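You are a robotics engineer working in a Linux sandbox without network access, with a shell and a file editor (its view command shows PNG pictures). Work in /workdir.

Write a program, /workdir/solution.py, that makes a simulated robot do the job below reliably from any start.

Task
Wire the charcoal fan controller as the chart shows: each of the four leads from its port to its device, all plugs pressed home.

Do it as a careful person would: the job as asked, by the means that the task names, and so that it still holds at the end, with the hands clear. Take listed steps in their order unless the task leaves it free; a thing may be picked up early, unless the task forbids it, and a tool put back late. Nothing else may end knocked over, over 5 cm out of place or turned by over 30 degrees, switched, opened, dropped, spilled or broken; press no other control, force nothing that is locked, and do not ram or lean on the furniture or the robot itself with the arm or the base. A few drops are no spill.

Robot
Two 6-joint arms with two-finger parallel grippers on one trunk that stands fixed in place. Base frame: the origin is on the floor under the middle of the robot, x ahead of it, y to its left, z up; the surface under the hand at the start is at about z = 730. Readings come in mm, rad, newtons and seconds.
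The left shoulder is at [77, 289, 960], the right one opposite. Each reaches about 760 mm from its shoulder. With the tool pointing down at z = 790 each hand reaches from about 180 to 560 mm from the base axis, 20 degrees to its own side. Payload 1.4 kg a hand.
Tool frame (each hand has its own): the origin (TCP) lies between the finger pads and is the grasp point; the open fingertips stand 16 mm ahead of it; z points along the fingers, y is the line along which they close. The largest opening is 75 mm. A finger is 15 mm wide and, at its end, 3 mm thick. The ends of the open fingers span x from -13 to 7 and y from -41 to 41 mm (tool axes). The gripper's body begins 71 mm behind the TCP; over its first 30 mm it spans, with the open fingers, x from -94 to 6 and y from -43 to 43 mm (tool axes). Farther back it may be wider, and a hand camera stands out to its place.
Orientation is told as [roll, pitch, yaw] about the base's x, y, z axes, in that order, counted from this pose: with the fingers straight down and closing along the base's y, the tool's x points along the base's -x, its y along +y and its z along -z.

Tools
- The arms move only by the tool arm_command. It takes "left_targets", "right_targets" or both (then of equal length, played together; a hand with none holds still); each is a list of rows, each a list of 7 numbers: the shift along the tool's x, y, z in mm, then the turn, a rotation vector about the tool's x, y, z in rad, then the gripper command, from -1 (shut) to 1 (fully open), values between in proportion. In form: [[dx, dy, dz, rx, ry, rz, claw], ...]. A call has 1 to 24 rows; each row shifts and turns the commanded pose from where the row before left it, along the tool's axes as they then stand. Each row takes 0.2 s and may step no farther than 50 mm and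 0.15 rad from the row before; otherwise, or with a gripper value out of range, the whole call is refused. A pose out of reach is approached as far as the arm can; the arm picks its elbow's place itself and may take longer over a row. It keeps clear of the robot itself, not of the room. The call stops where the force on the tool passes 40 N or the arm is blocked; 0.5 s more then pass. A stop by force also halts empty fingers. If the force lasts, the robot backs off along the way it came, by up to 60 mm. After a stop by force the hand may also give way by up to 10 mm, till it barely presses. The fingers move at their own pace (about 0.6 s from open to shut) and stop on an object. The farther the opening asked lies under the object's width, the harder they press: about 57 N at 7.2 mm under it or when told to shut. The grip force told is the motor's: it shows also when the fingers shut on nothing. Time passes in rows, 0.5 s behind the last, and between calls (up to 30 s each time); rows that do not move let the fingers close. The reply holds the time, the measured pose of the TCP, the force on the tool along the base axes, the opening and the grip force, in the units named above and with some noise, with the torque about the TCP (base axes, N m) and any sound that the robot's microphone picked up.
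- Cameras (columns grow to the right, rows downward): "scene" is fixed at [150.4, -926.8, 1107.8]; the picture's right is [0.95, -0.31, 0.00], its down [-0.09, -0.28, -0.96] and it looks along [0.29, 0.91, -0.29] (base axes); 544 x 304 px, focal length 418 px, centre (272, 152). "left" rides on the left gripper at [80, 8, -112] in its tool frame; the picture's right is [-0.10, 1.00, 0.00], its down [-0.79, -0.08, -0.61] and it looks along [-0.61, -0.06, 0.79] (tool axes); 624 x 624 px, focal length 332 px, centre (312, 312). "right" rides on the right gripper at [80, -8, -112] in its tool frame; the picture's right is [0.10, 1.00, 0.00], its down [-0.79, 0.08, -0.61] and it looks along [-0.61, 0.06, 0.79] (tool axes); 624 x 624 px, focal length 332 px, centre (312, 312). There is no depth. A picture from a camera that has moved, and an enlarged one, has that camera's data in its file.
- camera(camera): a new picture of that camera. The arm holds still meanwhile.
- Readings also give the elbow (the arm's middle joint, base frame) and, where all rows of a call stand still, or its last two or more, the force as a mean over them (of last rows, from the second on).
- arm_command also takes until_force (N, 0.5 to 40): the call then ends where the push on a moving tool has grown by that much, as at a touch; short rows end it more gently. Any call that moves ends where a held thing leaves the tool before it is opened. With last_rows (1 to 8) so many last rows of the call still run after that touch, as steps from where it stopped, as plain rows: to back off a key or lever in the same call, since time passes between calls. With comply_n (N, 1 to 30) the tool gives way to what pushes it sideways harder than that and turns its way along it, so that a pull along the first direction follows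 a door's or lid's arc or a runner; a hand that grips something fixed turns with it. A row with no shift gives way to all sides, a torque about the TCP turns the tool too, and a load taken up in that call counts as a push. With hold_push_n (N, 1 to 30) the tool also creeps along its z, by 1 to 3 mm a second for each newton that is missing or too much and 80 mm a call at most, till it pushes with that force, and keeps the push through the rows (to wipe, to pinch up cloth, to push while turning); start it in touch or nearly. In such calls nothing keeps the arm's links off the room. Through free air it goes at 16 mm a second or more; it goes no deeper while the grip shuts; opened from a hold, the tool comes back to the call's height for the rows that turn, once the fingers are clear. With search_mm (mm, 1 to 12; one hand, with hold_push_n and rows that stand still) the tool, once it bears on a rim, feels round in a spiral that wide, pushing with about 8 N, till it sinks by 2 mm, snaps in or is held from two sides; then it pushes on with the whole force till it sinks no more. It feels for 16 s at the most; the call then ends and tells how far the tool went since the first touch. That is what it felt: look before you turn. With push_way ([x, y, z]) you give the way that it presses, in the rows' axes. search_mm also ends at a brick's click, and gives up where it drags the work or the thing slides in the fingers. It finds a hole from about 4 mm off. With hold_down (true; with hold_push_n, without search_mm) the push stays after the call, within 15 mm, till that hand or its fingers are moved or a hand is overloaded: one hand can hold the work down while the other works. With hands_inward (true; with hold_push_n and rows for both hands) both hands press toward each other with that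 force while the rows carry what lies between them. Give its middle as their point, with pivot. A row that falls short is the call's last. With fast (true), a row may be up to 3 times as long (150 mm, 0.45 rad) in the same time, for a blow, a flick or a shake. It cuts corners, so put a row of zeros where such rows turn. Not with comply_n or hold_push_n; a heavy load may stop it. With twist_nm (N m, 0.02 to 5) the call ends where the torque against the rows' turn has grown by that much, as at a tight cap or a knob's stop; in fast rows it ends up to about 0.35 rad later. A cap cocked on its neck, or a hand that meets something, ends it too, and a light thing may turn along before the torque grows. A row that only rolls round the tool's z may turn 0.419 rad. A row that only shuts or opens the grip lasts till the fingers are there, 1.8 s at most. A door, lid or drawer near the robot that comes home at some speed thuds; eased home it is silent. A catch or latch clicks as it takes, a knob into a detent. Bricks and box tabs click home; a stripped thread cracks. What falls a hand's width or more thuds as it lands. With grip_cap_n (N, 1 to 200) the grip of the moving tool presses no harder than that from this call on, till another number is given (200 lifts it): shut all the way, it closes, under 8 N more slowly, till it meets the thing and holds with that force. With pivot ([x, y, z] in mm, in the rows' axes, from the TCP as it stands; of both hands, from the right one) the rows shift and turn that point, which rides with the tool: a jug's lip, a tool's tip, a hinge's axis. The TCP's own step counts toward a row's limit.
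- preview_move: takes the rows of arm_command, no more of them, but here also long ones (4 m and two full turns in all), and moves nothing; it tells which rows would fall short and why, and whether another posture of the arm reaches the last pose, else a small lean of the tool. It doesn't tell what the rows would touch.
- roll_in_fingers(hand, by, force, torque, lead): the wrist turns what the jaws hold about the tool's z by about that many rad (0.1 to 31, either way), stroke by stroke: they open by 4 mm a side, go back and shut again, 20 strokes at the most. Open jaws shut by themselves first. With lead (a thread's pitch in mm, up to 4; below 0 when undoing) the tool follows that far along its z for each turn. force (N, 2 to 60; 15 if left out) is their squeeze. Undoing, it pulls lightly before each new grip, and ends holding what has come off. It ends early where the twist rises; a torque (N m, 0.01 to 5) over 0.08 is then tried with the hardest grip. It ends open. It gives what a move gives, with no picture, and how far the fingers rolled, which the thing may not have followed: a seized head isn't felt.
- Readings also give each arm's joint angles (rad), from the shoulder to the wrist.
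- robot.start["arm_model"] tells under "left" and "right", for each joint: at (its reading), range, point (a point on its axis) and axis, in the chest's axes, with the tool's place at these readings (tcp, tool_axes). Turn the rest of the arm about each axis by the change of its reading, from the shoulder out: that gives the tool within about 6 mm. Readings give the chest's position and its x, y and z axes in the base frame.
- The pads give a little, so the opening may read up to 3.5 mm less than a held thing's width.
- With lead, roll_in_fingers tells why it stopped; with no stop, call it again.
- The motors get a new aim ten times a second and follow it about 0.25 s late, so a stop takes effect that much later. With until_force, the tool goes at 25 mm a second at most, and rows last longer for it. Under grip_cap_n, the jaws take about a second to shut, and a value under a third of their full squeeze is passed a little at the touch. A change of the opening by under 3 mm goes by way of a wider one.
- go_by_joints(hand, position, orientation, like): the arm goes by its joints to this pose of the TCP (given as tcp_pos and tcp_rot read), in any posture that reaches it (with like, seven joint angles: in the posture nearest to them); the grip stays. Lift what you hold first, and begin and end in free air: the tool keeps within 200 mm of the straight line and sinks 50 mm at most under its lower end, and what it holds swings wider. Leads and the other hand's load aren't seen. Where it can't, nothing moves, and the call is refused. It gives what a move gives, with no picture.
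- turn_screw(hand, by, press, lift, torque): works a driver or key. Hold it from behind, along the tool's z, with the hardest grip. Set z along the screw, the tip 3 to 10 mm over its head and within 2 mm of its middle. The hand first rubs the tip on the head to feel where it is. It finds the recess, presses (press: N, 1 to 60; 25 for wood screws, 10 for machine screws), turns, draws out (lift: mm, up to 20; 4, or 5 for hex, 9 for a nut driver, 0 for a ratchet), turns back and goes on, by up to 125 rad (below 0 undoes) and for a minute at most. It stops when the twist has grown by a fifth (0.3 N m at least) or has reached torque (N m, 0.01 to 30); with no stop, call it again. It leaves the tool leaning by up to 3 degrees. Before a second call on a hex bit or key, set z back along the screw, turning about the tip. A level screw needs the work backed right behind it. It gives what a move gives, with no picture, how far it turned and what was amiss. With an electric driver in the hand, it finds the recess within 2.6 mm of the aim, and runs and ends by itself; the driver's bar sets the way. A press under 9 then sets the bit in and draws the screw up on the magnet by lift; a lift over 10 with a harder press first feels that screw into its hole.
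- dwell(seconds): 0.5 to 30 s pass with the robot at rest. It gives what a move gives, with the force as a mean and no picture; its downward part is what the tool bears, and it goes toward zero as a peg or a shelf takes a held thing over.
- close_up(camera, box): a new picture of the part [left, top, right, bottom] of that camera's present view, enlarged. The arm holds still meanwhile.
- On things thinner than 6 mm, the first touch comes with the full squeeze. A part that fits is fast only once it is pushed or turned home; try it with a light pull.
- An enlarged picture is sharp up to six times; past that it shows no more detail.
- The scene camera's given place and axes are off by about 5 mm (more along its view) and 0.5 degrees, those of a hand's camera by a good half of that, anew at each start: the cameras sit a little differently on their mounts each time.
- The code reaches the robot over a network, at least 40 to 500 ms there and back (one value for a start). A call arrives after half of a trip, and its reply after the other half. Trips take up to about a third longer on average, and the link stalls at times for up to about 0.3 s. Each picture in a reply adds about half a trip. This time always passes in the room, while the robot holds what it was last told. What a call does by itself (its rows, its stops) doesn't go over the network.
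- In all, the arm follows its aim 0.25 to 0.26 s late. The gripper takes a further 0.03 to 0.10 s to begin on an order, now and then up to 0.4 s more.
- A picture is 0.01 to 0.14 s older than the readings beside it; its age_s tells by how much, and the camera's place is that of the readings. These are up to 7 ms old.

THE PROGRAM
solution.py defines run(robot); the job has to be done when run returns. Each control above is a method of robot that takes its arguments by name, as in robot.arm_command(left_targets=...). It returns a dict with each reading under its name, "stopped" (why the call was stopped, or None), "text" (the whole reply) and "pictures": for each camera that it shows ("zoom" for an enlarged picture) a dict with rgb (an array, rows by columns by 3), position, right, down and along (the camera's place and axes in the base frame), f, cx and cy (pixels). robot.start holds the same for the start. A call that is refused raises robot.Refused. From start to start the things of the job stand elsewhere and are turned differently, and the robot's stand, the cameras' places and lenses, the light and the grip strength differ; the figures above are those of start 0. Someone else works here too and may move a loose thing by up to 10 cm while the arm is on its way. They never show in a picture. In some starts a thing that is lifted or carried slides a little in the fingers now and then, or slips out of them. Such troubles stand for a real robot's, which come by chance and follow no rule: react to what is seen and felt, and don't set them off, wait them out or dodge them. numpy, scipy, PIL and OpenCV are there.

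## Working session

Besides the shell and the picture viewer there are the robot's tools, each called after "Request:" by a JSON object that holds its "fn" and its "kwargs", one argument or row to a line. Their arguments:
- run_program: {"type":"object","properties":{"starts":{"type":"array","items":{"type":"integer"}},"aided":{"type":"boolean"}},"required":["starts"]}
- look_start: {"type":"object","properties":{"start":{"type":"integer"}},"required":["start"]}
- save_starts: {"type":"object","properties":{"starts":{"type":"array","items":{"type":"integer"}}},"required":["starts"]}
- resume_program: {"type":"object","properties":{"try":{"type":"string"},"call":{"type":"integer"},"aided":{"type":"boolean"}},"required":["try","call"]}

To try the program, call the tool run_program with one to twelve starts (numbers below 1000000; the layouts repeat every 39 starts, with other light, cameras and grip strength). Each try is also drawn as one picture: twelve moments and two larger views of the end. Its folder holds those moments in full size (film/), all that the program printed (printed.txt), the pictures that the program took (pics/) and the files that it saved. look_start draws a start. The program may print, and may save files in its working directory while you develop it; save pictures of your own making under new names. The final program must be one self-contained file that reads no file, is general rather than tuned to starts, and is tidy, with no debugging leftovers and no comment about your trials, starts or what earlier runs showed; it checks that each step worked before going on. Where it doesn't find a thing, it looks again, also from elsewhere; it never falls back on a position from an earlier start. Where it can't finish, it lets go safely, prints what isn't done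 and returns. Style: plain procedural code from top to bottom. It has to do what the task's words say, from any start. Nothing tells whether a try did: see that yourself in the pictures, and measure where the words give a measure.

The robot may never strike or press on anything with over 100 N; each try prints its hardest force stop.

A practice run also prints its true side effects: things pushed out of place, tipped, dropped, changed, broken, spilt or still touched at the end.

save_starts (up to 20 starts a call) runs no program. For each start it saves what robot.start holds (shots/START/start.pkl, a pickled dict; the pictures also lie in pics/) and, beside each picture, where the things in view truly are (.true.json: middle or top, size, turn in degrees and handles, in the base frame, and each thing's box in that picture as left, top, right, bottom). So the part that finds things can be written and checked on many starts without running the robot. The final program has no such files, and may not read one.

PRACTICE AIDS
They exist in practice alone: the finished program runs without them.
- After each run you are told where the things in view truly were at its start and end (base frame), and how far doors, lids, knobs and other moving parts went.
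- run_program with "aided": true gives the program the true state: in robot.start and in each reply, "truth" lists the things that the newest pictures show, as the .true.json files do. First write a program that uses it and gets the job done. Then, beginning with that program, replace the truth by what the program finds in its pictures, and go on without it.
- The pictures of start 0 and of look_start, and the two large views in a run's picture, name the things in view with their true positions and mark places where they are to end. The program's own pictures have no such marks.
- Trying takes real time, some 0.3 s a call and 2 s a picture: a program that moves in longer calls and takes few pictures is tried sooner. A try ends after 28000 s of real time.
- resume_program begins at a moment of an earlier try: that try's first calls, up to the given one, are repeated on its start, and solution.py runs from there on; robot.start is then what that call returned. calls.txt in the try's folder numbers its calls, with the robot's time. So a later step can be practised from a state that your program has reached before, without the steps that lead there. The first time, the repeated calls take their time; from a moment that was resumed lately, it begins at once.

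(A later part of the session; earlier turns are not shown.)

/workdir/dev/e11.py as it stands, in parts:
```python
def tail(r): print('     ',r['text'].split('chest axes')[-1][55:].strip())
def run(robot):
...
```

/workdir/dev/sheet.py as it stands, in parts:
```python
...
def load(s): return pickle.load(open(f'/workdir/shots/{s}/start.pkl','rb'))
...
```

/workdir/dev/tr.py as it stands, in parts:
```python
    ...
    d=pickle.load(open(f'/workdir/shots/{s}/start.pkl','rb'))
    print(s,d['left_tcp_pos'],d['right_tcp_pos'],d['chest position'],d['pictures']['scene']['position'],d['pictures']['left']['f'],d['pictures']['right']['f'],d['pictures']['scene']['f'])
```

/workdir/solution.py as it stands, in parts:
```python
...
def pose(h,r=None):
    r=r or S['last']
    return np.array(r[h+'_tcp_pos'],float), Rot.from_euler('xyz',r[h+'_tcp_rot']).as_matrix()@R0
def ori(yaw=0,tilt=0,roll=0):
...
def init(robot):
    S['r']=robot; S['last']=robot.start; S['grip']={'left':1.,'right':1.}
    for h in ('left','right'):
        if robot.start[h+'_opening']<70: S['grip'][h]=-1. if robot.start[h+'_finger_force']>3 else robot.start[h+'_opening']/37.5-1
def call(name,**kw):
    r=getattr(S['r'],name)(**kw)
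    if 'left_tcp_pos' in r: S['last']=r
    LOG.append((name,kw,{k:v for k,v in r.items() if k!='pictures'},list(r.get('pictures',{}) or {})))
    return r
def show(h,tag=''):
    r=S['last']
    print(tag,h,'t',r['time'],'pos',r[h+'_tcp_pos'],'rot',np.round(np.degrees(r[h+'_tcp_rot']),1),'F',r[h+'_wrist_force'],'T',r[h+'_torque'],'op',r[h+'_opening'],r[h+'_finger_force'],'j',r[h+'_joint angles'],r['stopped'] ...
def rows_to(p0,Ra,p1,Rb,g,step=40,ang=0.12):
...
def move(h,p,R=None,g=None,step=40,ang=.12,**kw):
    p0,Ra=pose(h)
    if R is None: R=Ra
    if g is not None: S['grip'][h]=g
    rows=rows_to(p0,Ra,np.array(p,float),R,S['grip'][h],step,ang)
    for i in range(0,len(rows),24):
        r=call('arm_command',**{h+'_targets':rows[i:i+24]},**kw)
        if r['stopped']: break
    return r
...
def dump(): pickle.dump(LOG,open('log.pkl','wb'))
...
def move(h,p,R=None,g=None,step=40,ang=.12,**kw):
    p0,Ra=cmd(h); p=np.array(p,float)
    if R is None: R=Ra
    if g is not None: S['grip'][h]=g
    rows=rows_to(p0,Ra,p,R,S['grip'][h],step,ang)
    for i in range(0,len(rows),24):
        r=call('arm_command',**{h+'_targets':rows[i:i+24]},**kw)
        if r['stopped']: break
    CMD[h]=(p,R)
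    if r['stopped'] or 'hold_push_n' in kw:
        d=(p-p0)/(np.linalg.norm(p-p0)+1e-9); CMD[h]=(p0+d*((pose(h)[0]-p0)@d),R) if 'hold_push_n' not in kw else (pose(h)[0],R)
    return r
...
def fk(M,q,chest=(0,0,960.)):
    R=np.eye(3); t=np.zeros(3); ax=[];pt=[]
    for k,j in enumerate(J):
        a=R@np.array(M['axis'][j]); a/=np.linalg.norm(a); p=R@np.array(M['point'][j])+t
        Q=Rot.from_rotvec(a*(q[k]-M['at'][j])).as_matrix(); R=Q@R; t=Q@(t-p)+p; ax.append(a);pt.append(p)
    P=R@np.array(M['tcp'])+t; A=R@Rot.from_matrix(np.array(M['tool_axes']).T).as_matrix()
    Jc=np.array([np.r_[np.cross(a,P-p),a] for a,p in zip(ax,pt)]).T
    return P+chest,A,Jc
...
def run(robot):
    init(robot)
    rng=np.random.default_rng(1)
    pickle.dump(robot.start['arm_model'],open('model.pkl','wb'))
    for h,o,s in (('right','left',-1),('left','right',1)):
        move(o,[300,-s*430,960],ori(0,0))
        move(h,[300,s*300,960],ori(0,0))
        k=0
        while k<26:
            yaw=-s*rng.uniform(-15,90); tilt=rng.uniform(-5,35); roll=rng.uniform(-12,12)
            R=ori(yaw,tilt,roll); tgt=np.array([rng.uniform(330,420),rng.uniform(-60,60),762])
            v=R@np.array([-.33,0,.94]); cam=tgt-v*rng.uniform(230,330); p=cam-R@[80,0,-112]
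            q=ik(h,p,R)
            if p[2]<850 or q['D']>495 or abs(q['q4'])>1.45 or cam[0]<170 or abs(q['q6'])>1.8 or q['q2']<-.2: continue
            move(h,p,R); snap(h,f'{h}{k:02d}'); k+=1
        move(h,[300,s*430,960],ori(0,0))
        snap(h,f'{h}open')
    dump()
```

View /workdir/view/t.png

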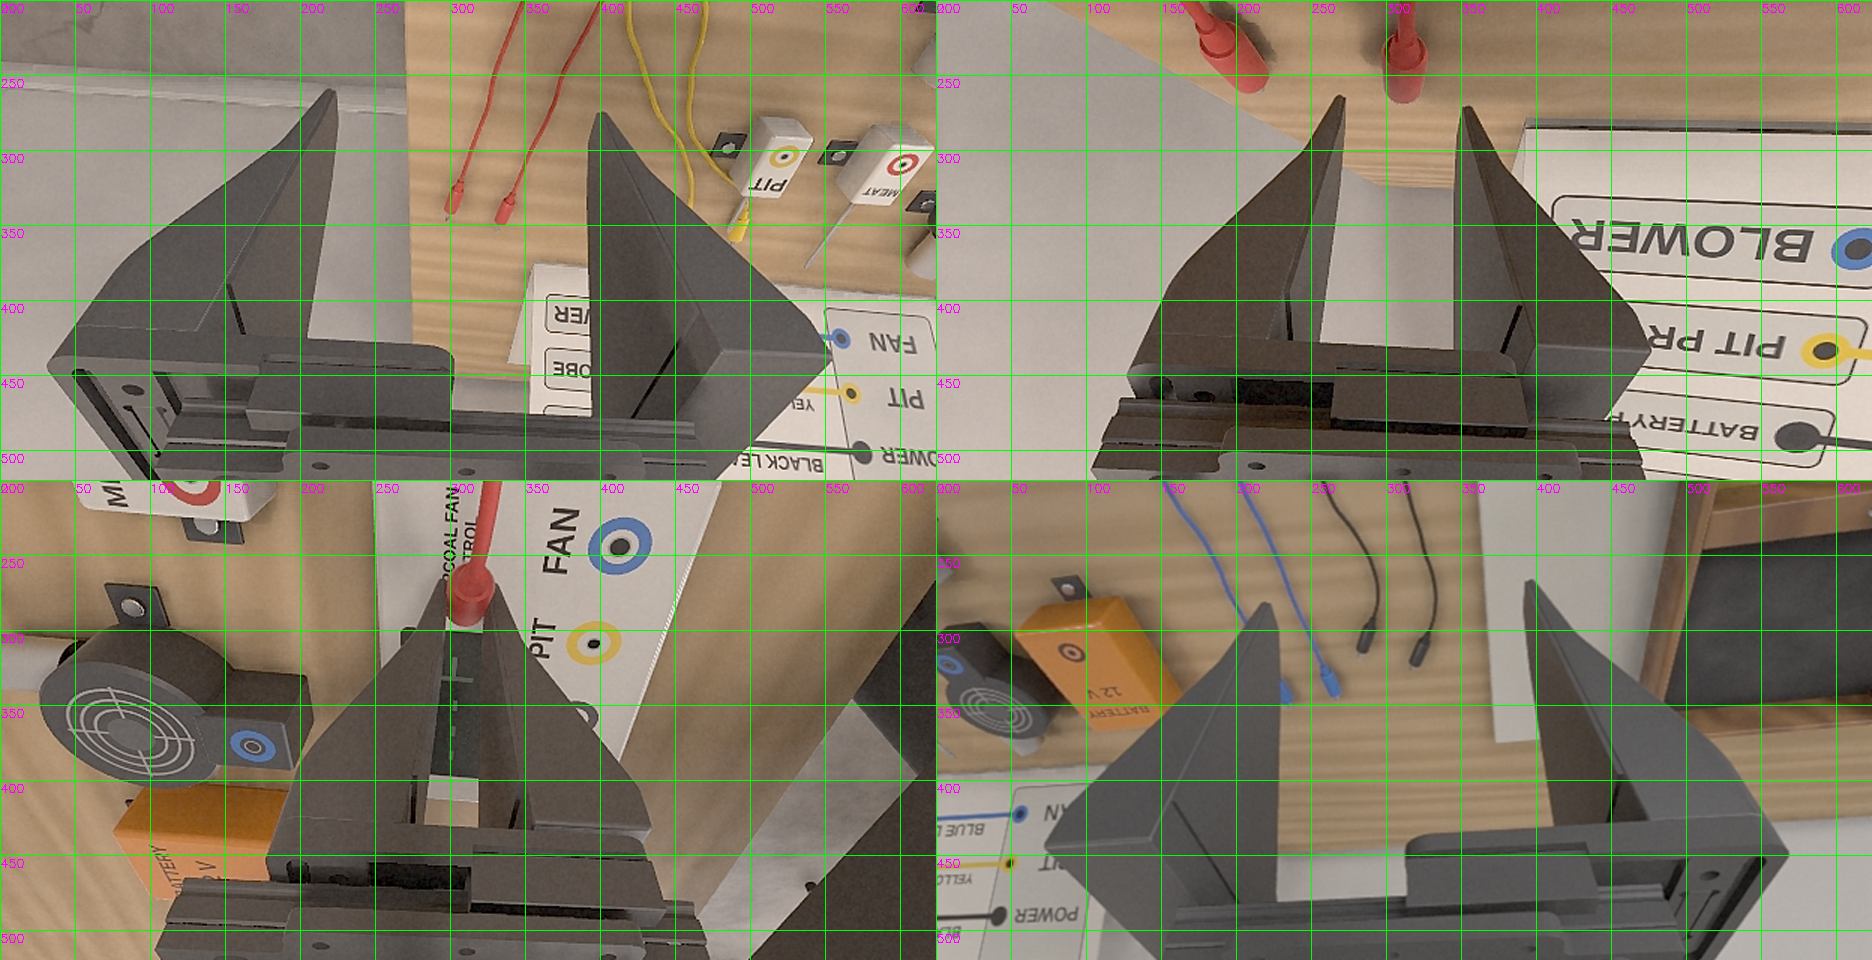

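```bash
mkdir -p /workdir/src && cd /workdir/src && cat > a_head.py <<'E'
"""Wire the charcoal fan controller: every lead joins the port and the device of its own colour.

The arms first calibrate themselves on the coloured rings round the sockets. Each plug is then
picked up by its rear end, swivelled between the fingers against the controller's side so that its
pin can point down, guided into its socket by the hand camera and pressed home.
Lengths are in mm; poses are 4 x 4 matrices in the base frame.
"""
import itertools
from types import SimpleNamespace

import cv2
import numpy as np
from scipy.optimize import least_squares
from scipy.spatial.transform import Rotation

COLOURS = ("red", "black", "yellow", "blue")
JOINTS = [0, 1, 3, 4, 5, 6]
UP = np.array([0.0, 0.0, 1.0])
TOOL_DOWN = np.diag([-1.0, 1.0, -1.0])
TABLE_Z = 730.0
SOCKET_Z = TABLE_Z + 35.0
RING_RADII = (6.4, 10.55)
FRICTION_LAG = np.array([4.5, 13.0, 8.0, 6.0, 7.0, 7.0]) / 1000    # rad by which a joint trails its command
FINGER_HULLS = (                                                    # x, distance from the pad, z
    np.array([[7, 0, 16.5], [7, 3.3, 16.5], [-6.5, 0, 16.5], [7, 7.5, -5], [-20, 0, -2], [7, 0, -5]]),
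    np.array([[7, 7.5, -5], [-20, 0, -2], [7, 0, -5], [7, 22, -46], [7, 25, -64], [7, 0, -64], [-75, 0, -60]]))
E
cat > b_kin.py <<'E'


# ---------------------------------------------------------------- geometry

def unit(vector):
    return vector / np.linalg.norm(vector, axis=-1, keepdims=True)


def level(angle):
    """The level unit vector with this bearing in degrees."""
    return np.array([np.cos(np.radians(angle)), np.sin(np.radians(angle)), 0.0])


def bearing(vector):
    return np.degrees(np.arctan2(vector[1], vector[0]))


def wrap(angle):
    return (angle + 180) % 360 - 180


def turn(rotvec):
    return Rotation.from_rotvec(rotvec).as_matrix()


def frame(rotation, position):
    pose = np.zeros(np.shape(position)[:-1] + (4, 4))
    pose[..., :3, :3], pose[..., :3, 3], pose[..., 3, 3] = rotation, position, 1
    return pose


def apply(pose, points):
    return np.asarray(points, float) @ pose[:3, :3].T + pose[:3, 3]


def shifted(pose, step):
    return frame(pose[:3, :3], pose[:3, 3] + step)


def difference(pose, origin):
    """Shift and rotation vector that lead from origin to pose, in base axes."""
    rotation = pose[..., :3, :3] @ np.swapaxes(origin[..., :3, :3], -1, -2)
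    return np.concatenate([pose[..., :3, 3] - origin[..., :3, 3], Rotation.from_matrix(rotation).as_rotvec()], -1)


def tool_pose(place, yaw, tilt, roll=0.0, point=(0, 0, 0)):
    """The pose that has the tool's `point` at `place`; a positive tilt swings the fingers away from the camera."""
    rotation = Rotation.from_euler("ZYX", [yaw, -tilt, roll], degrees=True).as_matrix() @ TOOL_DOWN
    return frame(rotation, np.asarray(place, float) - rotation @ np.asarray(point, float))


# ---------------------------------------------------------------- arms

def make_arm(robot, name):
    model, start = robot.start["arm_model"][name], robot.start
    chest = frame(np.array(start["chest axes"]).T, start["chest position"])
    home = chest @ frame(Rotation.from_matrix(np.array(model["tool_axes"]).T).as_matrix(), model["tcp"])
    arm = SimpleNamespace(
        robot=robot, name=name, side=1 if name == "left" else -1, home=home,
        at=np.array(model["at"])[JOINTS], limits=np.array(model["range"])[JOINTS],
        point=apply(chest, np.array(model["point"])[JOINTS]),
        axis=unit(np.array(model["axis"])[JOINTS] @ chest[:3, :3].T),
        offset=np.zeros(6), bias=np.zeros(6), opening=start[name + "_opening"], claw=1.0, reply=start)
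    arm.q, arm.aim = arm.at.copy(), home
    arm.told_mount = np.linalg.inv(home) @ told_camera(start["pictures"][name])
    arm.mount = arm.told_mount
    return arm


def forward(arm, q):
    pose = arm.home
    for k in range(5, -1, -1):
        rotation = turn(np.multiply.outer(q[..., k] - arm.at[k], arm.axis[k]))
        pose = frame(rotation, arm.point[k] - rotation @ arm.point[k]) @ pose
    return pose


def jacobian(arm, q):
    return difference(forward(arm, q + 1e-5 * np.eye(6)), forward(arm, q)).T / 1e-5


def inverse(arm, pose):
    """Joint angles for a pose, or None if it is out of reach."""
    q = arm.at.copy()
    for _ in range(25):
        step = np.linalg.solve(jacobian(arm, q), difference(pose, forward(arm, q)))
        q += step * min(1.0, 0.5 / (np.abs(step).max() + 1e-12))
        q[2] = max(q[2], 0.3)
        if np.abs(step).max() < 1e-6:
            return q
    return None


def reachable(arm, pose, margin=0.05):
    q = inverse(arm, pose)
    if q is None:
        return False
    q = q - arm.offset
    return bool(q[2] > 0.45 + 2 * margin and (q > arm.limits[:, 0] + margin).all()
                and (q < arm.limits[:, 1] - margin).all())


def where(arm):
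    """The tool's calibrated pose."""
    return forward(arm, arm.q + arm.offset)


def take_reply(arm, reply):
    rotation = Rotation.from_euler("xyz", reply[arm.name + "_tcp_rot"]).as_matrix() @ TOOL_DOWN
    q = inverse(arm, frame(rotation, reply[arm.name + "_tcp_pos"]))
    arm.q = np.array(reply[arm.name + "_joint angles"])[JOINTS] if q is None else q
    arm.opening, arm.reply = reply[arm.name + "_opening"], reply


def send(arm, aims, step=40.0, **options):
    """Run the motors' aim through these poses. Returns whether it got to the end without a stop."""
    rows, poses = [], [arm.aim]
    for aim in aims:
        gap = difference(aim, poses[-1])
        count = max(1, int(np.ceil(max(np.linalg.norm(gap[:3]) / step, np.linalg.norm(gap[3:]) / 0.13))))
        for _ in range(count):
            axes = poses[-1][:3, :3]
            rows.append([*(gap[:3] @ axes / count).tolist(), *(gap[3:] @ axes / count).tolist(), arm.claw])
            poses.append(frame(turn(gap[3:] / count) @ axes, poses[-1][:3, 3] + gap[:3] / count))
    for first in range(0, len(rows), 24):
        take_reply(arm, arm.robot.arm_command(**{arm.name + "_targets": rows[first:first + 24]}, **options))
        arm.aim = poses[min(first + 24, len(rows))]
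        if arm.reply["stopped"] or "hold_push_n" in options:
            arm.aim = forward(arm, arm.q + arm.bias)
            return not arm.reply["stopped"]
    return True


def motor_angles(arm, pose):
    q = inverse(arm, pose)
    if q is None:
        raise Trouble("a pose is out of reach")
    return q - arm.offset


def move(arm, *poses, **options):
    """Go through calibrated poses along straight lines."""
    return send(arm, [forward(arm, motor_angles(arm, pose) + arm.bias) for pose in poses], **options)


def set_grip(arm, opening, force=200):
    arm.claw = float(np.clip(opening / 37.5 - 1, -1, 1))
    send(arm, [arm.aim], grip_cap_n=force)


def park(arm):
    here = where(arm)
    move(arm, shifted(here, UP * max(0, 900 - here[2, 3])) if here[2, 3] < 890 else here,
         tool_pose([290, arm.side * 400, 990], 0, 0))


class Trouble(Exception):
    """A step did not work and has to be begun again."""
E
cat > c_pic.py <<'E'


# ---------------------------------------------------------------- pictures

def told_camera(picture):
    axes = Rotation.from_matrix(np.array([picture["right"], picture["down"], picture["along"]]).T)
    return frame(axes.as_matrix(), picture["position"])


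def shoot(arm, box=None):
    """A picture of the hand camera, or of a part of its view, with the calibrated poses of camera and tool."""
    if box is None:
        picture = arm.robot.camera(camera=arm.name)["pictures"][arm.name]
    else:
        picture = arm.robot.close_up(camera=arm.name, box=[int(edge) for edge in box])["pictures"]["zoom"]
    q = inverse(arm, told_camera(picture) @ np.linalg.inv(arm.told_mount))
    view = SimpleNamespace(arm=arm, q=arm.q if q is None else q, opening=arm.opening, f=picture["f"],
                           rgb=picture["rgb"].astype(np.float32),
                           centre=np.array([picture["cx"], picture["cy"]]) - 0.5)
    place_view(view)
    return view


def place_view(view):
    view.tool = forward(view.arm, view.q + view.arm.offset)
    view.camera = view.tool @ view.arm.mount


def project(view, points):
    local = (np.asarray(points, float) - view.camera[:3, 3]) @ view.camera[:3, :3]
    return view.centre + view.f * local[..., :2] / np.maximum(local[..., 2:], 1.0)


def rays(view, pixels):
    flat = (np.asarray(pixels, float) - view.centre) / view.f
    return unit(np.concatenate([flat, np.ones_like(flat[..., :1])], -1) @ view.camera[:3, :3].T)


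def at_height(view, pixels, height):
    ray = rays(view, pixels)
    return view.camera[:3, 3] + ray * (height - view.camera[2, 3]) / ray[..., 2:]


def sample(view, image, points):
    """The image's values at a two-dimensional array of points in space; zero outside the picture."""
    pixels = project(view, points).astype(np.float32)
    return cv2.remap(image, pixels[..., 0], pixels[..., 1], cv2.INTER_LINEAR)


def clear_of_hand(view, margin=1.5):
    """1 where the picture shows the room, 0 where it shows the hand itself."""
    mask = np.ones(view.rgb.shape[:2], np.float32)
    hulls = [hull * [1, sign, 1] + [0, sign * view.opening / 2, 0] for hull in FINGER_HULLS for sign in (1, -1)]
    hulls.append(np.array([[x, y, z] for x in (8, -90) for y in (-150, 150) for z in (-58, -100)]))
    for hull in hulls:
        outline = cv2.convexHull(project(view, apply(view.tool, hull)).astype(np.float32))
        cv2.fillConvexPoly(mask, np.round(outline).astype(np.int32), 0)
    size = 2 * int(round(margin * view.f / 140)) + 1
    return cv2.erode(mask, np.ones((size, size), np.uint8))


def grid(low, high, height, pitch=1.0):
    x, y = np.meshgrid(np.arange(low[0], high[0], pitch), np.arange(low[1], high[1], pitch), indexing="ij")
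    return np.stack([x, y, np.full_like(x, height)], -1)


def view_pose(target, yaw, tilt, roll, distance):
    """A pose from which the hand camera has the target in the part of its view that the fingers leave free."""
    return tool_pose(target, yaw, tilt, roll, point=np.array([80, 0, -112]) + distance * np.array([-0.33, 0, 0.94]))
E
cat > d_ring.py <<'E'


# ---------------------------------------------------------------- sockets and calibration

def band(inner, outer):
    span = np.arange(-np.ceil(outer) - 1, np.ceil(outer) + 2)
    radius = np.hypot(span[:, None], span)
    kernel = np.clip(radius - inner + 0.5, 0, 1) * np.clip(outer - radius + 0.5, 0, 1)
    return (kernel / kernel.sum()).astype(np.float32)


def name_colour(rgb):
    red, green, blue = rgb
    if blue > 1.4 * red:
        return "blue"
    if red > 1.9 * green and green < 1.45 * blue:
        return "red"
    if green > 1.6 * blue and green > 0.62 * red and red > 100:
        return "yellow"
    return "black"


def trace_ring(view, centre):
    """Centre a level ring on its inner and outer edge. Returns the centre, the colour and the share of edge found."""
    angles = np.linspace(0, 2 * np.pi, 48, endpoint=False)
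    spokes = np.stack([np.cos(angles), np.sin(angles), 0 * angles], -1)
    radii, scale, each = np.arange(0, 16, 0.25), 1.0, np.arange(len(angles))
    terms = np.c_[np.tile(np.c_[spokes[:, :2], np.cos(2 * angles), np.sin(2 * angles)], (2, 1)),
                  np.repeat(np.eye(2), len(angles), 0)]
    for _ in range(3):
        polar = sample(view, view.rgb, centre + spokes[:, None] * radii[:, None] * scale)
        profile = np.median(polar, 0)
        colour = profile[(radii > 7.6) & (radii < 9.4)].mean(0)
        contrast = colour - profile[(radii > 12.5) & (radii < 14)].mean(0)
        slope = np.gradient(cv2.GaussianBlur(polar @ contrast, (0, 0), sigmaX=2, sigmaY=0.1), axis=1)
        edges = []
        for rise, low, high in ((slope, 4.0, 8.5), (-slope, 8.5, 13.5)):
            peak = np.where((radii > low) & (radii < high), rise, 0).argmax(1).clip(1, len(radii) - 2)
            before, at, after = rise[each, peak - 1], rise[each, peak], rise[each, peak + 1]
            edges.append(radii[peak] + 0.125 * np.clip((before - after) / (before - 2 * at + after - 1e-9), -2, 2))
        edges, weight = np.concatenate(edges) * scale, np.ones(2 * len(angles))
        for _ in range(6):
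            fit = np.linalg.lstsq(terms * weight[:, None], edges * weight, rcond=None)[0]
            miss = edges - terms @ fit
            weight = 1 / (1 + (miss / 0.25) ** 2)
        centre = centre + [fit[0], fit[1], 0]
        scale = np.clip((fit[4] + fit[5]) / sum(RING_RADII), 0.7, 1.4)
    is_ring = abs(fit[4] / fit[5] - RING_RADII[0] / RING_RADII[1]) < 0.07
    return centre, name_colour(colour), is_ring * np.mean(np.abs(miss) < 0.4)


def find_rings(view):
    """The socket rings in a picture, each as colour and pixel."""
    points = grid((150, -400), (680, 400), SOCKET_Z)
    image = np.log(sample(view, view.rgb, points) + 12)
    score = np.zeros(points.shape[:2], np.float32)
    for scale in (0.87, 1.0, 1.15):
        inside, ring, outside = (cv2.filter2D(image, -1, band(a * scale, b * scale))
                                 for a, b in ((3.5, 5.2), (7.6, 9.8), (12.2, 13.8)))
        spread = np.maximum(cv2.filter2D(image ** 2, -1, band(7.6 * scale, 9.8 * scale)) - ring ** 2, 0).sum(-1)
        score = np.maximum(score, np.maximum(((ring - inside) * (ring - outside)).sum(-1), 0) / (spread + 0.004))
    score *= cv2.erode(sample(view, clear_of_hand(view), points), np.ones((23, 23), np.uint8))
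    rings = []
    for point in points[(score > 5) & (score == cv2.dilate(score, np.ones((15, 15), np.uint8)))]:
        centre, colour, share = trace_ring(view, point)
        if share > 0.85:
            rings.append((colour, project(view, centre)))
    return rings


def group_rings(views):
    """Rough places of the sockets by (colour, end): the ports are the four in a row, the devices the others."""
    seen = [[(colour, at_height(view, pixel, SOCKET_Z)) for colour, pixel in view.rings] for view in views]
    rows = []
    for rings in seen:
        for row in itertools.product(*[[place for c, place in rings if c == colour] for colour in COLOURS]):
            spread = np.linalg.svd(row - np.mean(row, 0))[1]
            if spread[0] < 110 and spread[1] < 5:
                rows.append(row)
    if not rows:
        return {}
    sockets = {(colour, "port"): place for colour, place in zip(COLOURS, np.median(rows, 0))}
    for colour in COLOURS:
        places = np.array([place for rings in seen for c, place in rings
                           if c == colour and np.linalg.norm(place - sockets[colour, "port"]) > 75])
        if len(places):
            near = np.linalg.norm(places[:, None] - places, axis=-1) < 45
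            if near.sum(1).max() >= 3:
                sockets[colour, "device"] = np.median(places[near[near.sum(1).argmax()]], 0)
    return sockets


def adjust(arms, views, sockets, gate):
    """Fit joint offsets, camera mounts and the sockets' places to all rings seen within `gate` mm of a socket."""
    keys = list(sockets)
    ports = [k for k, key in enumerate(keys) if key[1] == "port"]
    sightings = np.array([(v, k, *(pixel - view.centre) / view.f) for v, view in enumerate(views)
                          for colour, pixel in view.rings for k, key in enumerate(keys) if key[0] == colour
                          and np.linalg.norm(at_height(view, pixel, sockets[key][2]) - sockets[key]) < gate])
    view_index, key_index = sightings[:, :2].astype(int).T
    own = [np.array([view.arm is arm for view in views]) for arm in arms]
    angles = np.array([view.q for view in views])

    def split(x):
        return x[:24].reshape(2, 2, 6), x[24:24 + 3 * len(keys)].reshape(-1, 3), x[24 + 3 * len(keys):].reshape(-1, 6)

    def mount(arm, error):
        return arm.told_mount @ frame(turn(error[3:] / 1000), error[:3])

    def misfit(x):
        errors, places, play = split(x)
        cameras = np.zeros((len(views), 4, 4))
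        for arm, mine, (offset, lens) in zip(arms, own, errors):
            cameras[mine] = forward(arm, angles[mine] + (offset + play[mine]) / 1000) @ mount(arm, lens)
        cameras = cameras[view_index]
        local = np.einsum("ni,nij->nj", places[key_index] - cameras[:, :3, 3], cameras[:, :3, :3])
        miss = (local[:, :2] / local[:, 2:] - sightings[:, 2:]).ravel() / 0.0004
        return np.r_[miss / (1 + (miss / 3) ** 2) ** 0.25, (errors[:, 0] / [15, 15, 15, 50, 50, 50]).ravel(),
                     (errors[:, 1] / [2.5, 2.5, 2.5, 4, 4, 4]).ravel(), play.ravel() / 2,
                     np.diff(places[ports, 2]) / 0.05]

    guess = np.r_[np.ravel([[arm.offset * 1000, np.zeros(6)] for arm in arms]),
                  np.ravel(list(sockets.values())), np.zeros(6 * len(views))]
    errors, places, _ = split(least_squares(misfit, guess, max_nfev=40).x)
    for arm, (offset, lens) in zip(arms, errors):
        arm.offset, arm.mount = offset / 1000, mount(arm, lens)
    for view in views:
        place_view(view)
    return dict(zip(keys, places))


def look_for_rings(arm, pose, views):
    if reachable(arm, pose) and pose[2, 3] > TABLE_Z + 110:
        move(arm, pose)
        views.append(shoot(arm))
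        views[-1].rings = find_rings(views[-1])


def calibrate(arms):
    """Look at the sockets from many sides. Corrects the arms' models and returns the sockets' places."""
    views, sockets = [], {}
    for ahead, aside in ((370, 0), (300, 120), (450, -120), (300, -120), (450, 120)):
        arm = arms[aside < 0]
        look_for_rings(arm, view_pose([ahead, aside, SOCKET_Z], -arm.side * 10, 0, 0, 380), views)
        sockets = group_rings(views)
        if sockets:
            break
        park(arm)
    else:
        raise Trouble("the controller was not found")
    middle = np.mean(list(sockets.values()), 0) + [70, 0, 0]
    for extra in (0, 50):
        for arm in arms:
            for yaw, tilt, roll, distance in ((-15, 5, -10, 320), (5, 25, 10, 290), (40, 30, -12, 280),
                                              (85, 15, 10, 280), (85, 0, -10, 300), (40, 5, 12, 320),
                                              (15, 12, 0, 250)):
                look_for_rings(arm, view_pose(middle + [extra / 2, arm.side * 20, 0], -arm.side * yaw, tilt,
                                              arm.side * roll, distance + extra), views)
            park(arm)
        sockets = group_rings(views)
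        if len(sockets) == 8:
            return adjust(arms, views, adjust(arms, views, sockets, 50), 4)
    raise Trouble("not all sockets were found")
E
cat > ../dev/devlog.py <<'E'


# ======== dev
import pickle, time, os, sys
np.set_printoptions(precision=1, suppress=True, linewidth=200)
class Logged:
    def __init__(s, r):
        s.r = r; s.start = r.start; s.Refused = r.Refused; s.log = [('start', {}, r.start)]; s.truth = r.start.get('truth', []); s.f = open('calls.pkl', 'wb'); pickle.dump(s.log[0], s.f); s.n = 0
    def __getattr__(s, name):
        def f(**kw):
            r = getattr(s.r, name)(**kw); s.n += 1
            if r.get('truth'): s.truth = r['truth']
            keep = r if name in ('camera', 'close_up') else {k: v for k, v in r.items() if k != 'pictures'}
            pickle.dump((name, kw, keep), s.f); s.f.flush()
            return r
        return f
def tplugs(robot, colour):
    return [(np.array(t['centre']), t['yaw'] + 90, t['tilt']) for t in robot.truth if t['name'] == colour + ' plug']
E
cat > ../dev/x1.py <<'E'
def run(robot):
    robot = Logged(robot); t0 = time.time()
    arms = [make_arm(robot, n) for n in ('left', 'right')]
    for a in arms: park(a)
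    sockets = calibrate(arms)
    print(round(time.time() - t0), [(a.offset * 1e3, difference(a.mount, a.told_mount)[:3]) for a in arms]); print(np.array(list(sockets.values())).T)
    for a in arms:
        for x, z, t in ((330, 1040, -5), (470, 1000, 10), (550, 980, 22)):
            move(a, tool_pose([x, a.side * 320, z], 0, t)); shoot(a)
        for c in (('black', 'blue') if a.side > 0 else ('yellow', 'red')):
            P = tplugs(robot, c)
            if not P: continue
            p, yaw, _ = P[0]; yaw = wrap(2 * yaw) / 2
            T = view_pose(p, yaw + 80, -5, 0, 190)
            if not reachable(a, T): T = view_pose(p, yaw - 80, -5, 0, 190)
            if not reachable(a, T): continue
            move(a, shifted(T, UP * 60), T); shoot(a, (252, 140, 372, 260))
        park(a)
E
cat > ../build.sh <<'E'
#!/bin/bash
# build.sh [tail]  -> solution.py
cd /workdir; cat src/*.py > solution.py; cp solution.py dev/sol.py
if [ -n "$1" ]; then cat dev/devlog.py dev/$1.py >> solution.py; fi
python -m py_compile solution.py
E
chmod +x ../build.sh; ../build.sh x1; cd ../dev; python - <<'E'
import pickle,numpy as np,time,cv2
from sol import *
np.set_printoptions(precision=2,suppress=True,linewidth=200)
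st=pickle.load(open('../shots/7/start.pkl','rb')); r=SimpleNamespace(start=st)
arms=[make_arm(r,n) for n in ('left','right')]
for a in arms: print(a.told_mount[:3,3], a.point[0], a.axis[0], reachable(a,tool_pose([600,a.side*300,745],20,25)))
views=[]
t=time.time()
for a in arms:
  for k in range(8):
    pic,rd=pickle.load(open(f'../runs/016_start7/{a.name}{k:02d}.pkl','rb'))
    a.robot=SimpleNamespace(camera=lambda camera:{'pictures':{camera:pic}})
    v=shoot(a); v.rings=find_rings(v); views.append(v); print(len(v.rings),end=' ')
print(time.time()-t)
S=group_rings(views); print(np.array(list(S.values())).T)
S=adjust(arms,views,S,50);print(np.array(list(S.values())).T,time.time()-t)
S=adjust(arms,views,S,4);print(np.array(list(S.values())).T,time.time()-t)
for a in arms: print(a.offset*1e3,difference(a.mount,a.told_mount)*[1,1,1,1e3,1e3,1e3])
cv2.imwrite('../view/t.png',np.hstack([(v.rgb*(1+(1-clear_of_hand(v))[...,None]*[0,1,0]))[:,:,::-1] for v in (views[0],views[8])]))
E
```

```text
[  80.43    7.88 -111.91] [ 60.32 299.78 919.  ] [ 0.  0. -1.] True
[  80.43   -6.67 -111.23] [  60.08 -300.22  919.  ] [0. 0. 1.] True
5 5 6 5 6 6 6 3 6 5 5 5 5 8 5 7 12.079278945922852
[[ 342.51  342.36  343.68  345.91  488.98  489.26  494.18  496.46]
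 [  60.07   20.94  -16.99  -57.44  -59.4   -58.58 -147.     53.99]
 [ 765.    765.    765.    765.    765.    765.    765.    765.  ]]
[[ 330.16  331.85  333.54  335.23  479.18  479.58  482.98  474.05]
 [  93.78   54.13   14.44  -25.27  -29.21  -29.2  -118.39   94.83]
 [ 766.12  766.11  766.1   766.09  760.2   760.07  760.29  765.84]] 13.18405556678772
[[ 330.16  331.85  333.54  335.23  479.18  479.58  482.98  474.05]
 [  93.78   54.13   14.44  -25.27  -29.21  -29.2  -118.39   94.83]
 [ 766.12  766.11  766.1   766.09  760.2   760.07  760.29  765.84]] 13.884306192398071
[-53.    -3.58  22.23  53.09  -5.62  25.34] [ 0.43  0.77 -0.42  0.84  2.6  -0.4 ]
[ 26.83 -10.17  18.54 -50.15 -40.29  69.5 ] [ 2.36  0.25  0.14 -1.15  2.04  0.33][ WARN:0@14.389] global loadsave.cpp:1063 imwrite_ Unsupported depth image for selected encoder is fallbacked to CV_8U.
```

```bash
cd /workdir/src && python - <<'E'
import re
s=open('d_ring.py').read()
s=s.replace('''def name_colour(rgb):
    red, green, blue = rgb
    if blue > 1.4 * red:
        return "blue"
    if red > 1.9 * green and green < 1.45 * blue:
        return "red"
    if green > 1.6 * blue and green > 0.62 * red and red > 100:
        return "yellow"
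    return "black"
''','''def name_colour(ring, ground):
    red, green, _ = ring / (ground + 1)
    if ring[2] > 1.25 * ring[0]:
        return "blue"
    if green > 0.67:
        return "yellow"
    return "red" if red > 1.4 * green else "black"
''')
s=s.replace('''        colour = profile[(radii > 7.6) & (radii < 9.4)].mean(0)
        contrast = colour - profile[(radii > 12.5) & (radii < 14)].mean(0)
        slope = np.gradient(cv2.GaussianBlur(polar @ contrast,''','''        colour, ground = profile[(radii > 7.6) & (radii < 9.4)].mean(0), profile[(radii > 12.5) & (radii < 14)].mean(0)
        slope = np.gradient(cv2.GaussianBlur(polar @ (colour - ground),''').replace('name_colour(colour),','name_colour(colour, ground),')
open('d_ring.py','w').write(s)
E
../build.sh x1; cd ../dev; python - <<'E'
import pickle,numpy as np,time,cv2
from sol import *
np.set_printoptions(precision=2,suppress=True,linewidth=200)
for s in range(6):
  st=pickle.load(open(f'../shots/{s}/start.pkl','rb')); r=SimpleNamespace(start=st)
  for n in ('left','right'):
    a=make_arm(r,n); T=frame(Rotation.from_euler('xyz',st[n+'_tcp_rot']).as_matrix()@TOOL_DOWN,st[n+'_tcp_pos']); m=np.linalg.inv(T)@told_camera(st['pictures'][n])
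    print(a.told_mount[:3,3],m[:3,3],Rotation.from_matrix(a.told_mount[:3,:3]).as_rotvec()*1e3,difference(T,a.home)*[1,1,1,1e3,1e3,1e3],st['chest position'])
for s in (0,7,9):
 st=pickle.load(open(f'../shots/{s}/start.pkl','rb')); r=SimpleNamespace(start=st)
 arms=[make_arm(r,n) for n in ('left','right')]
 views=[]
 for a in arms:
  for k in range(8):
    pic,rd=pickle.load(open(f'../runs/016_start{s}/{a.name}{k:02d}.pkl','rb'))
    a.robot=SimpleNamespace(camera=lambda camera:{'pictures':{camera:pic}})
    v=shoot(a); v.rings=find_rings(v); views.append(v); print(len(v.rings),end=' ')
 S=group_rings(views)
 S=adjust(arms,views,S,50)
 S=adjust(arms,views,S,4);print();print(np.array(list(S.values())).T)
 for a in arms: print(a.offset*1e3,difference(a.mount,a.told_mount)*[1,1,1,1e3,1e3,1e3])
cv2.imwrite('../view/t.png',np.hstack([(v.rgb*(1+(1-clear_of_hand(v))[...,None]*[0,1,0]))[:,:,::-1] for v in (views[0],views[8])]).clip(0,255).astype(np.uint8))
E
```

```text
[  79.89    7.71 -111.66] [  79.92    7.68 -111.64] [-496.19 -548.17 1601.36] [ 0.16  0.13  0.1   1.09 -1.13 -0.3 ] [-0.1, -0.1, 959.9]
[  80.19   -7.08 -111.28] [  80.23   -7.32 -111.31] [-533.31 -484.36 1414.81] [ 0.07  0.24  0.    1.   -0.19 -1.41] [-0.1, -0.1, 959.9]
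[  80.23    7.87 -111.8 ] [  80.26    7.92 -111.5 ] [-498.22 -546.98 1601.17] [ 0.03  0.02  0.3   0.3  -0.    0.5 ] [0.1, 0.1, 960.0]
[  79.45   -7.34 -110.89] [  79.34   -7.18 -110.53] [-535.09 -483.51 1414.75] [-0.2  -0.21  0.3   0.21  0.8  -0.95] [0.1, 0.1, 960.0]
[  80.16    8.07 -111.79] [  79.81    8.31 -111.94] [-495.68 -548.02 1603.3 ] [-0.27 -0.08 -0.1   0.9  -0.72  0.72] [0.2, -0.0, 959.9]
[  81.09   -8.34 -111.23] [  81.09   -8.21 -111.05] [-532.63 -484.5  1417.44] [-0.12 -0.07  0.1   0.4   1.01  0.37] [0.2, -0.0, 959.9]
[  79.92    7.94 -111.81] [  79.97    7.86 -111.74] [-496.82 -548.26 1600.01] [-0.04  0.1   0.    0.41  0.77 -0.29] [-0.0, -0.1, 960.0]
[  80.81   -7.24 -111.17] [  80.95   -7.52 -111.19] [-533.7  -485.03 1413.94] [ 0.18  0.21  0.   -0.4  -0.33 -0.3 ] [-0.0, -0.1, 960.0]
[  80.25    8.04 -111.35] [  80.14    8.   -111.4 ] [-496.42 -546.67 1602.65] [-0.18  0.01 -0.1   0.39  0.58 -0.98] [0.2, -0.2, 960.2]
[  79.42   -6.9  -110.63] [  79.15   -7.15 -110.81] [-533.24 -483.39 1416.43] [-0.31  0.3  -0.2   0.22  0.26  0.37] [0.2, -0.2, 960.2]
[  79.75    8.07 -111.75] [  79.7     7.97 -111.69] [-498.92 -548.72 1600.43] [ 0.01  0.1   0.1  -0.02 -0.5   0.08] [-0.1, -0.1, 959.9]
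[  80.45   -8.25 -111.13] [  80.46   -8.12 -111.08] [-536.08 -485.57 1414.19] [ 0.08 -0.09  0.1   0.4  -0.65 -0.1 ] [-0.1, -0.1, 959.9]
5 7 7 5 8 5 8 5 5 6 8 7 6 6 8 4 
[[ 284.67  284.93  285.21  285.48  430.93  429.48  431.39  430.16]
 [  31.35   -8.8   -48.96  -89.11  -98.15  142.65 -188.35   27.27]
 [ 762.39  762.39  762.38  762.38  754.6   764.6   754.74  760.67]]
[-14.23   6.96  12.55 -12.16 -33.65 -72.23] [ 2.48  1.73  1.07 -1.77 -3.14 -0.04]
[ 16.9    4.22   7.65 -24.44  37.53  44.42] [-2.4   0.4   1.45  0.84  2.65  0.2 ]
5 5 6 5 6 6 6 3 6 5 5 5 5 8 5 7 
[[ 330.2   331.9   333.6   335.31  479.41  483.21  474.16]
 [  93.71   54.05   14.35  -25.38  -29.3  -118.53   94.8 ]
 [ 766.02  766.02  766.    765.99  760.01  760.1   765.66]]
[-53.28  -3.03  21.47  53.5   -6.02  25.28] [ 0.43  0.8  -0.41  1.    2.72 -0.41]
[ 26.15 -11.24  19.58 -50.38 -40.53  68.93] [ 2.13  0.41  0.16 -1.02  2.83  0.27]
5 6 6 5 5 6 7 3 6 5 6 6 6 7 5 6 
[[ 325.14  324.69  324.25  323.8   468.79  467.7   470.32]
 [  77.22   37.12   -3.01  -43.15  -54.82 -145.     70.46]
 [ 762.25  762.25  762.25  762.25  754.75  754.83  760.7 ]]
[  3.6    1.15  22.52   5.91 -10.82  40.61] [ 1.08  1.25  0.65  2.14  0.24 -0.63]
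[-15.88   1.44  16.81  32.55 -11.25   8.99] [ 0.06 -2.88  0.19 -3.04 -1.36  0.97]
```

View /workdir/view/t.png

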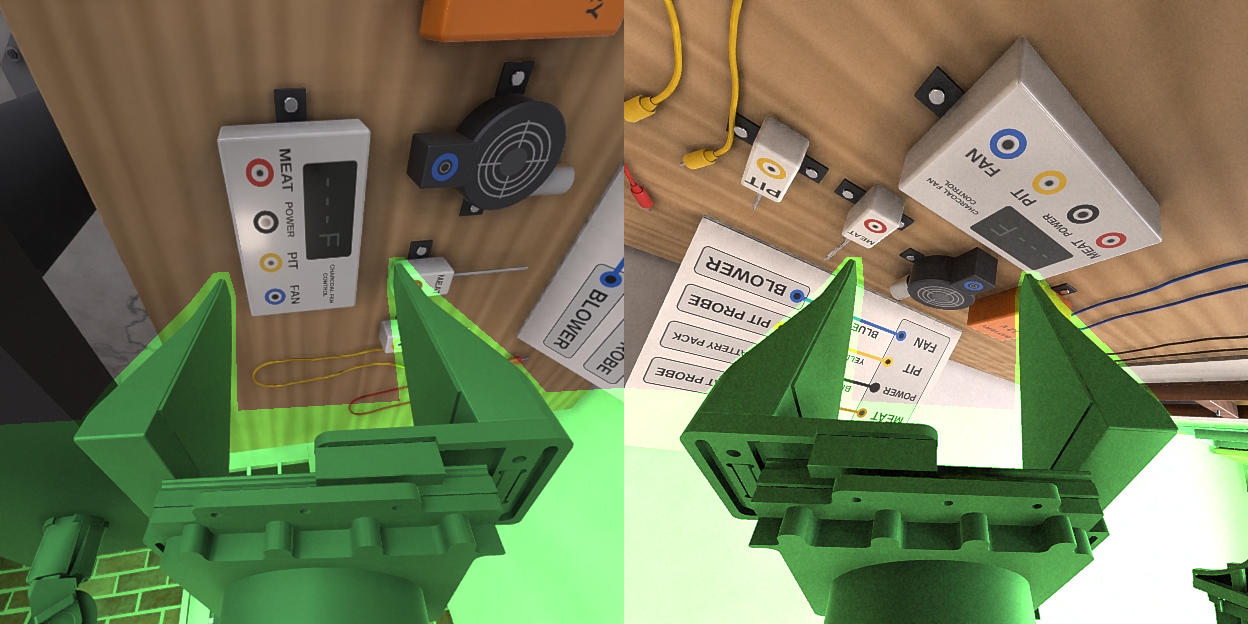

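```bash
cd /workdir/src && python - <<'E'
s=open('d_ring.py').read()
old=s[s.index("            for yaw, tilt, roll, distance in"):s.index("            park(arm)\n        sockets = group_rings(views)\n        if len")]
new='''            for aside, yaw, tilt, roll, distance in ((110, 0, 5, -10, 330), (70, -10, 25, 10, 290),
                                                     (90, 40, 25, -12, 300), (10, 85, 15, 10, 280),
                                                     (60, 85, 0, -10, 320), (0, 40, 5, 12, 320), (100, 15, 15, 0, 260)):
                look_for_rings(arm, view_pose(middle + [extra / 2, arm.side * aside, 0], -arm.side * yaw, tilt,
                                              arm.side * roll, distance + extra), views)
'''
s=s.replace(old,new).replace("+ [70, 0, 0]","+ [80, 0, 0]").replace("middle = np.mean(list(sockets.values()), 0)","middle = np.mean([sockets[colour, \"port\"] for colour in COLOURS], 0)")
open('d_ring.py','w').write(s)
E
../build.sh x1
```

```text
(no output)
```

Request:
{"fn": "run_program", "kwargs": {
  "starts": [0,1,12,25],
  "aided": true
}}

```text
start 0: the program crashed; ended at 56 s after 37 calls; force stops 0; side effects: none; picture: runs/017_start0/film.png
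truly, at the start (base frame, mm): red lead middle [381.0, -383.0, 732.0]; red plug middle [531.0, -392.0, 736.0], turned -103.0 degrees; red plug middle [520.0, -439.0, 736.0], turned -103.0 degrees; black lead middle [347.0, 397.0, 732.0]; black plug middle [498.0, 410.0, 736.0], turned -117.0 degrees; black plug middle [476.0, 367.0, 736.0], turned -117.0 degrees; yellow lead middle [408.0, -264.0, 732.0]; yellow plug middle [532.0, -176.0, 736.0], turned -82.0 degrees; yellow plug middle [538.0, -224.0, 736.0], turned -82.0 degrees; blue lead middle [380.0, 288.0, 732.0]; blue plug middle [524.0, 323.0, 736.0], turned -86.0 degrees; blue plug middle [527.0, 275.0, 736.0], turned -86.0 degrees; wiring chart middle [702.0, -148.0, 863.0], turned -92.0 degrees
truly, at the end (base frame, mm): red lead middle [381.0, -383.0, 732.0]; red plug middle [531.0, -392.0, 736.0], turned -103.0 degrees; red plug middle [520.0, -439.0, 736.0], turned -103.0 degrees; black lead middle [347.0, 397.0, 732.0]; black plug middle [498.0, 410.0, 736.0], turned -117.0 degrees; black plug middle [476.0, 367.0, 736.0], turned -117.0 degrees; yellow lead middle [408.0, -264.0, 732.0]; yellow plug middle [532.0, -176.0, 736.0], turned -82.0 degrees; yellow plug middle [538.0, -224.0, 736.0], turned -82.0 degrees; blue lead middle [380.0, 288.0, 732.0]; blue plug middle [524.0, 323.0, 736.0], turned -86.0 degrees; blue plug middle [527.0, 275.0, 736.0], turned -86.0 degrees; table caddy middle [392.0, 705.0, 761.0], turned -90.0 degrees
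76 [(array([-18. ,   6.9,   9.4, -15.7, -32.3, -75.3]), array([2.4, 1.4, 1.9])), (array([ 12.5,   7.8,   4.3, -28.6,  39.5,  40.9]), array([-2.4,  0.8,  1.1]))]
[[ 287.5  287.8  288.   288.3  433.4  432.1  434.   432.8]
 [  31.1   -9.   -49.1  -89.2  -98.4  142.  -188.5   26.8]
 [ 762.6  762.6  762.6  762.6  755.6  765.3  755.7  761.5]]
Traceback (most recent call last):
  File "solution.py", line 448, in run
    move(a, shifted(T, UP * 60), T); shoot(a, (252, 140, 372, 260))
    ~~~~^^^^^^^^^^^^^^^^^^^^^^^^^^^
  File "solution.py", line 169, in move
    return send(arm, [forward(arm, motor_angles(arm, pose) + arm.bias) for pose in poses], **options)
                                   ~~~~~~~~~~~~^^^^^^^^^^^
  File "solution.py", line 163, in motor_angles
    raise Trouble("a pose is out of reach")
<run_path>.Trouble: a pose is out of reach

start 1: the program crashed; ended at 59 s after 39 calls; force stops 0; side effects: none; picture: runs/017_start1/film.png
truly, at the start (base frame, mm): red lead middle [294.0, -392.0, 734.0]; red plug middle [441.0, -422.0, 736.0], turned 80.0 degrees; red plug middle [420.0, -464.0, 736.0], turned 63.0 degrees; black lead middle [474.0, 201.0, 732.0]; yellow lead middle [380.0, -314.0, 732.0]; yellow plug middle [526.0, -274.0, 736.0], turned -83.0 degrees; yellow plug middle [529.0, -322.0, 736.0], turned -84.0 degrees; blue lead middle [402.0, 155.0, 733.0]; blue plug middle [532.0, 224.0, 736.0], turned -70.0 degrees; blue plug middle [548.0, 178.0, 736.0], turned -72.0 degrees; caddy knob middle [282.0, 615.0, 758.0], turned -90.0 degrees; table caddy middle [392.0, 655.0, 761.0], turned -90.0 degrees
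truly, at the end (base frame, mm): red lead middle [294.0, -392.0, 734.0]; red plug middle [441.0, -422.0, 736.0], turned 80.0 degrees; red plug middle [420.0, -464.0, 736.0], turned 63.0 degrees; black lead middle [474.0, 201.0, 732.0]; black plug middle [595.0, 282.0, 736.0], turned -66.0 degrees; black plug middle [618.0, 239.0, 736.0], turned -66.0 degrees; yellow lead middle [380.0, -314.0, 732.0]; yellow plug middle [526.0, -274.0, 736.0], turned -83.0 degrees; yellow plug middle [529.0, -322.0, 736.0], turned -84.0 degrees; blue lead middle [402.0, 155.0, 733.0]; blue plug middle [532.0, 224.0, 736.0], turned -70.0 degrees; blue plug middle [548.0, 178.0, 736.0], turned -72.0 degrees; table caddy middle [392.0, 655.0, 761.0], turned -90.0 degrees; caddy knob middle [282.0, 615.0, 758.0], turned -90.0 degrees
83 [(array([  10.3,    4.4,    1.4, -105.9,   20.6,   50.3]), array([ 2.3,  1.8, -1.3])), (array([-13.3,   4.1,   3.3, -76.3,  24.6,  30.2]), array([-4.5, -2.4,  2.2]))]
[[ 307.   306.4  305.8  305.1  450.4  454.2  449.1  452.4]
 [ -24.1  -64.3 -104.4 -144.6 -156.9   83.9 -247.4  -31.5]
 [ 762.4  762.4  762.4  762.4  755.7  765.6  755.8  761.7]]
Traceback (most recent call last):
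  File "solution.py", line 448, in run
    move(a, shifted(T, UP * 60), T); shoot(a, (252, 140, 372, 260))
    ~~~~^^^^^^^^^^^^^^^^^^^^^^^^^^^
  File "solution.py", line 169, in move
    return send(arm, [forward(arm, motor_angles(arm, pose) + arm.bias) for pose in poses], **options)
                                   ~~~~~~~~~~~~^^^^^^^^^^^
  File "solution.py", line 163, in motor_angles
    raise Trouble("a pose is out of reach")
<run_path>.Trouble: a pose is out of reach

start 12: the program crashed; ended at 17 s after 11 calls; force stops 0; side effects: none; picture: runs/017_start12/film.png
truly, at the start (base frame, mm): red lead middle [537.0, -315.0, 734.0]; red plug middle [677.0, -366.0, 736.0], turned -120.0 degrees; red plug middle [653.0, -407.0, 736.0], turned -120.0 degrees; black lead middle [636.0, 279.0, 732.0]; black plug middle [769.0, 290.0, 736.0], turned -72.0 degrees; black plug middle [783.0, 244.0, 736.0], turned -72.0 degrees; yellow lead middle [434.0, -393.0, 732.0]; yellow plug middle [547.0, -294.0, 736.0], turned -58.0 degrees; yellow plug middle [572.0, -335.0, 736.0], turned -58.0 degrees; blue lead middle [442.0, 223.0, 732.0]; caddy knob middle [382.0, 665.0, 758.0], turned -90.0 degrees; table caddy middle [492.0, 705.0, 761.0], turned -90.0 degrees
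truly, at the end (base frame, mm): red lead middle [537.0, -315.0, 734.0]; red plug middle [677.0, -366.0, 736.0], turned -120.0 degrees; red plug middle [653.0, -407.0, 736.0], turned -120.0 degrees; black lead middle [636.0, 279.0, 732.0]; black plug middle [769.0, 290.0, 736.0], turned -72.0 degrees; black plug middle [783.0, 244.0, 736.0], turned -72.0 degrees; yellow lead middle [434.0, -393.0, 732.0]; yellow plug middle [547.0, -294.0, 736.0], turned -58.0 degrees; yellow plug middle [572.0, -335.0, 736.0], turned -58.0 degrees; blue lead middle [442.0, 223.0, 732.0]; table caddy middle [492.0, 705.0, 761.0], turned -90.0 degrees
Traceback (most recent call last):
  File "solution.py", line 436, in run
    sockets = calibrate(arms)
  File "solution.py", line 400, in calibrate
    raise Trouble("the controller was not found")
<run_path>.Trouble: the controller was not found

start 25: the program ran to its end; ended at 68 s after 45 calls; force stops 0; side effects: none; picture: runs/017_start25/film.png
truly, at the start (base frame, mm): red lead middle [419.0, -250.0, 733.0]; red plug middle [568.0, -250.0, 736.0], turned -101.0 degrees; red plug middle [563.0, -298.0, 736.0], turned -97.0 degrees; black lead middle [427.0, 505.0, 732.0]; black plug middle [575.0, 519.0, 736.0], turned -94.0 degrees; black plug middle [571.0, 471.0, 736.0], turned -94.0 degrees; yellow lead middle [492.0, -210.0, 734.0]; yellow plug middle [611.0, -121.0, 736.0], turned -70.0 degrees; yellow plug middle [636.0, -163.0, 736.0], turned -61.0 degrees; blue lead middle [474.0, 373.0, 732.0]; wiring chart middle [761.0, 90.0, 863.0], turned -89.0 degrees
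truly, at the end (base frame, mm): red lead middle [419.0, -250.0, 733.0]; red plug middle [568.0, -250.0, 736.0], turned -101.0 degrees; red plug middle [563.0, -298.0, 736.0], turned -97.0 degrees; black lead middle [427.0, 505.0, 732.0]; black plug middle [575.0, 519.0, 736.0], turned -94.0 degrees; black plug middle [571.0, 471.0, 736.0], turned -94.0 degrees; yellow lead middle [492.0, -210.0, 734.0]; yellow plug middle [611.0, -121.0, 736.0], turned -70.0 degrees; yellow plug middle [636.0, -163.0, 736.0], turned -61.0 degrees; blue lead middle [474.0, 373.0, 732.0]; blue plug middle [619.0, 403.0, 736.0], turned -88.0 degrees; blue plug middle [621.0, 355.0, 736.0], turned -88.0 degrees
72 [(array([ 16. , -16.2,  23.4, -76.2,  -0.8,  27.5]), array([ 3.4,  0.1, -4.6])), (array([-39.9,   8. ,   0.6,  15.3, -34.5,  29. ]), array([2.2, 0.1, 1.1]))]
[[344.7 343.8 342.9 342.  485.4 490.8 483.3 488.2]
 [125.   85.3  45.6   5.9  -7.1 230.9 -96.3 116.8]
 [765.2 765.2 765.2 765.2 759.2 769.4 759.2 765.3]]
```

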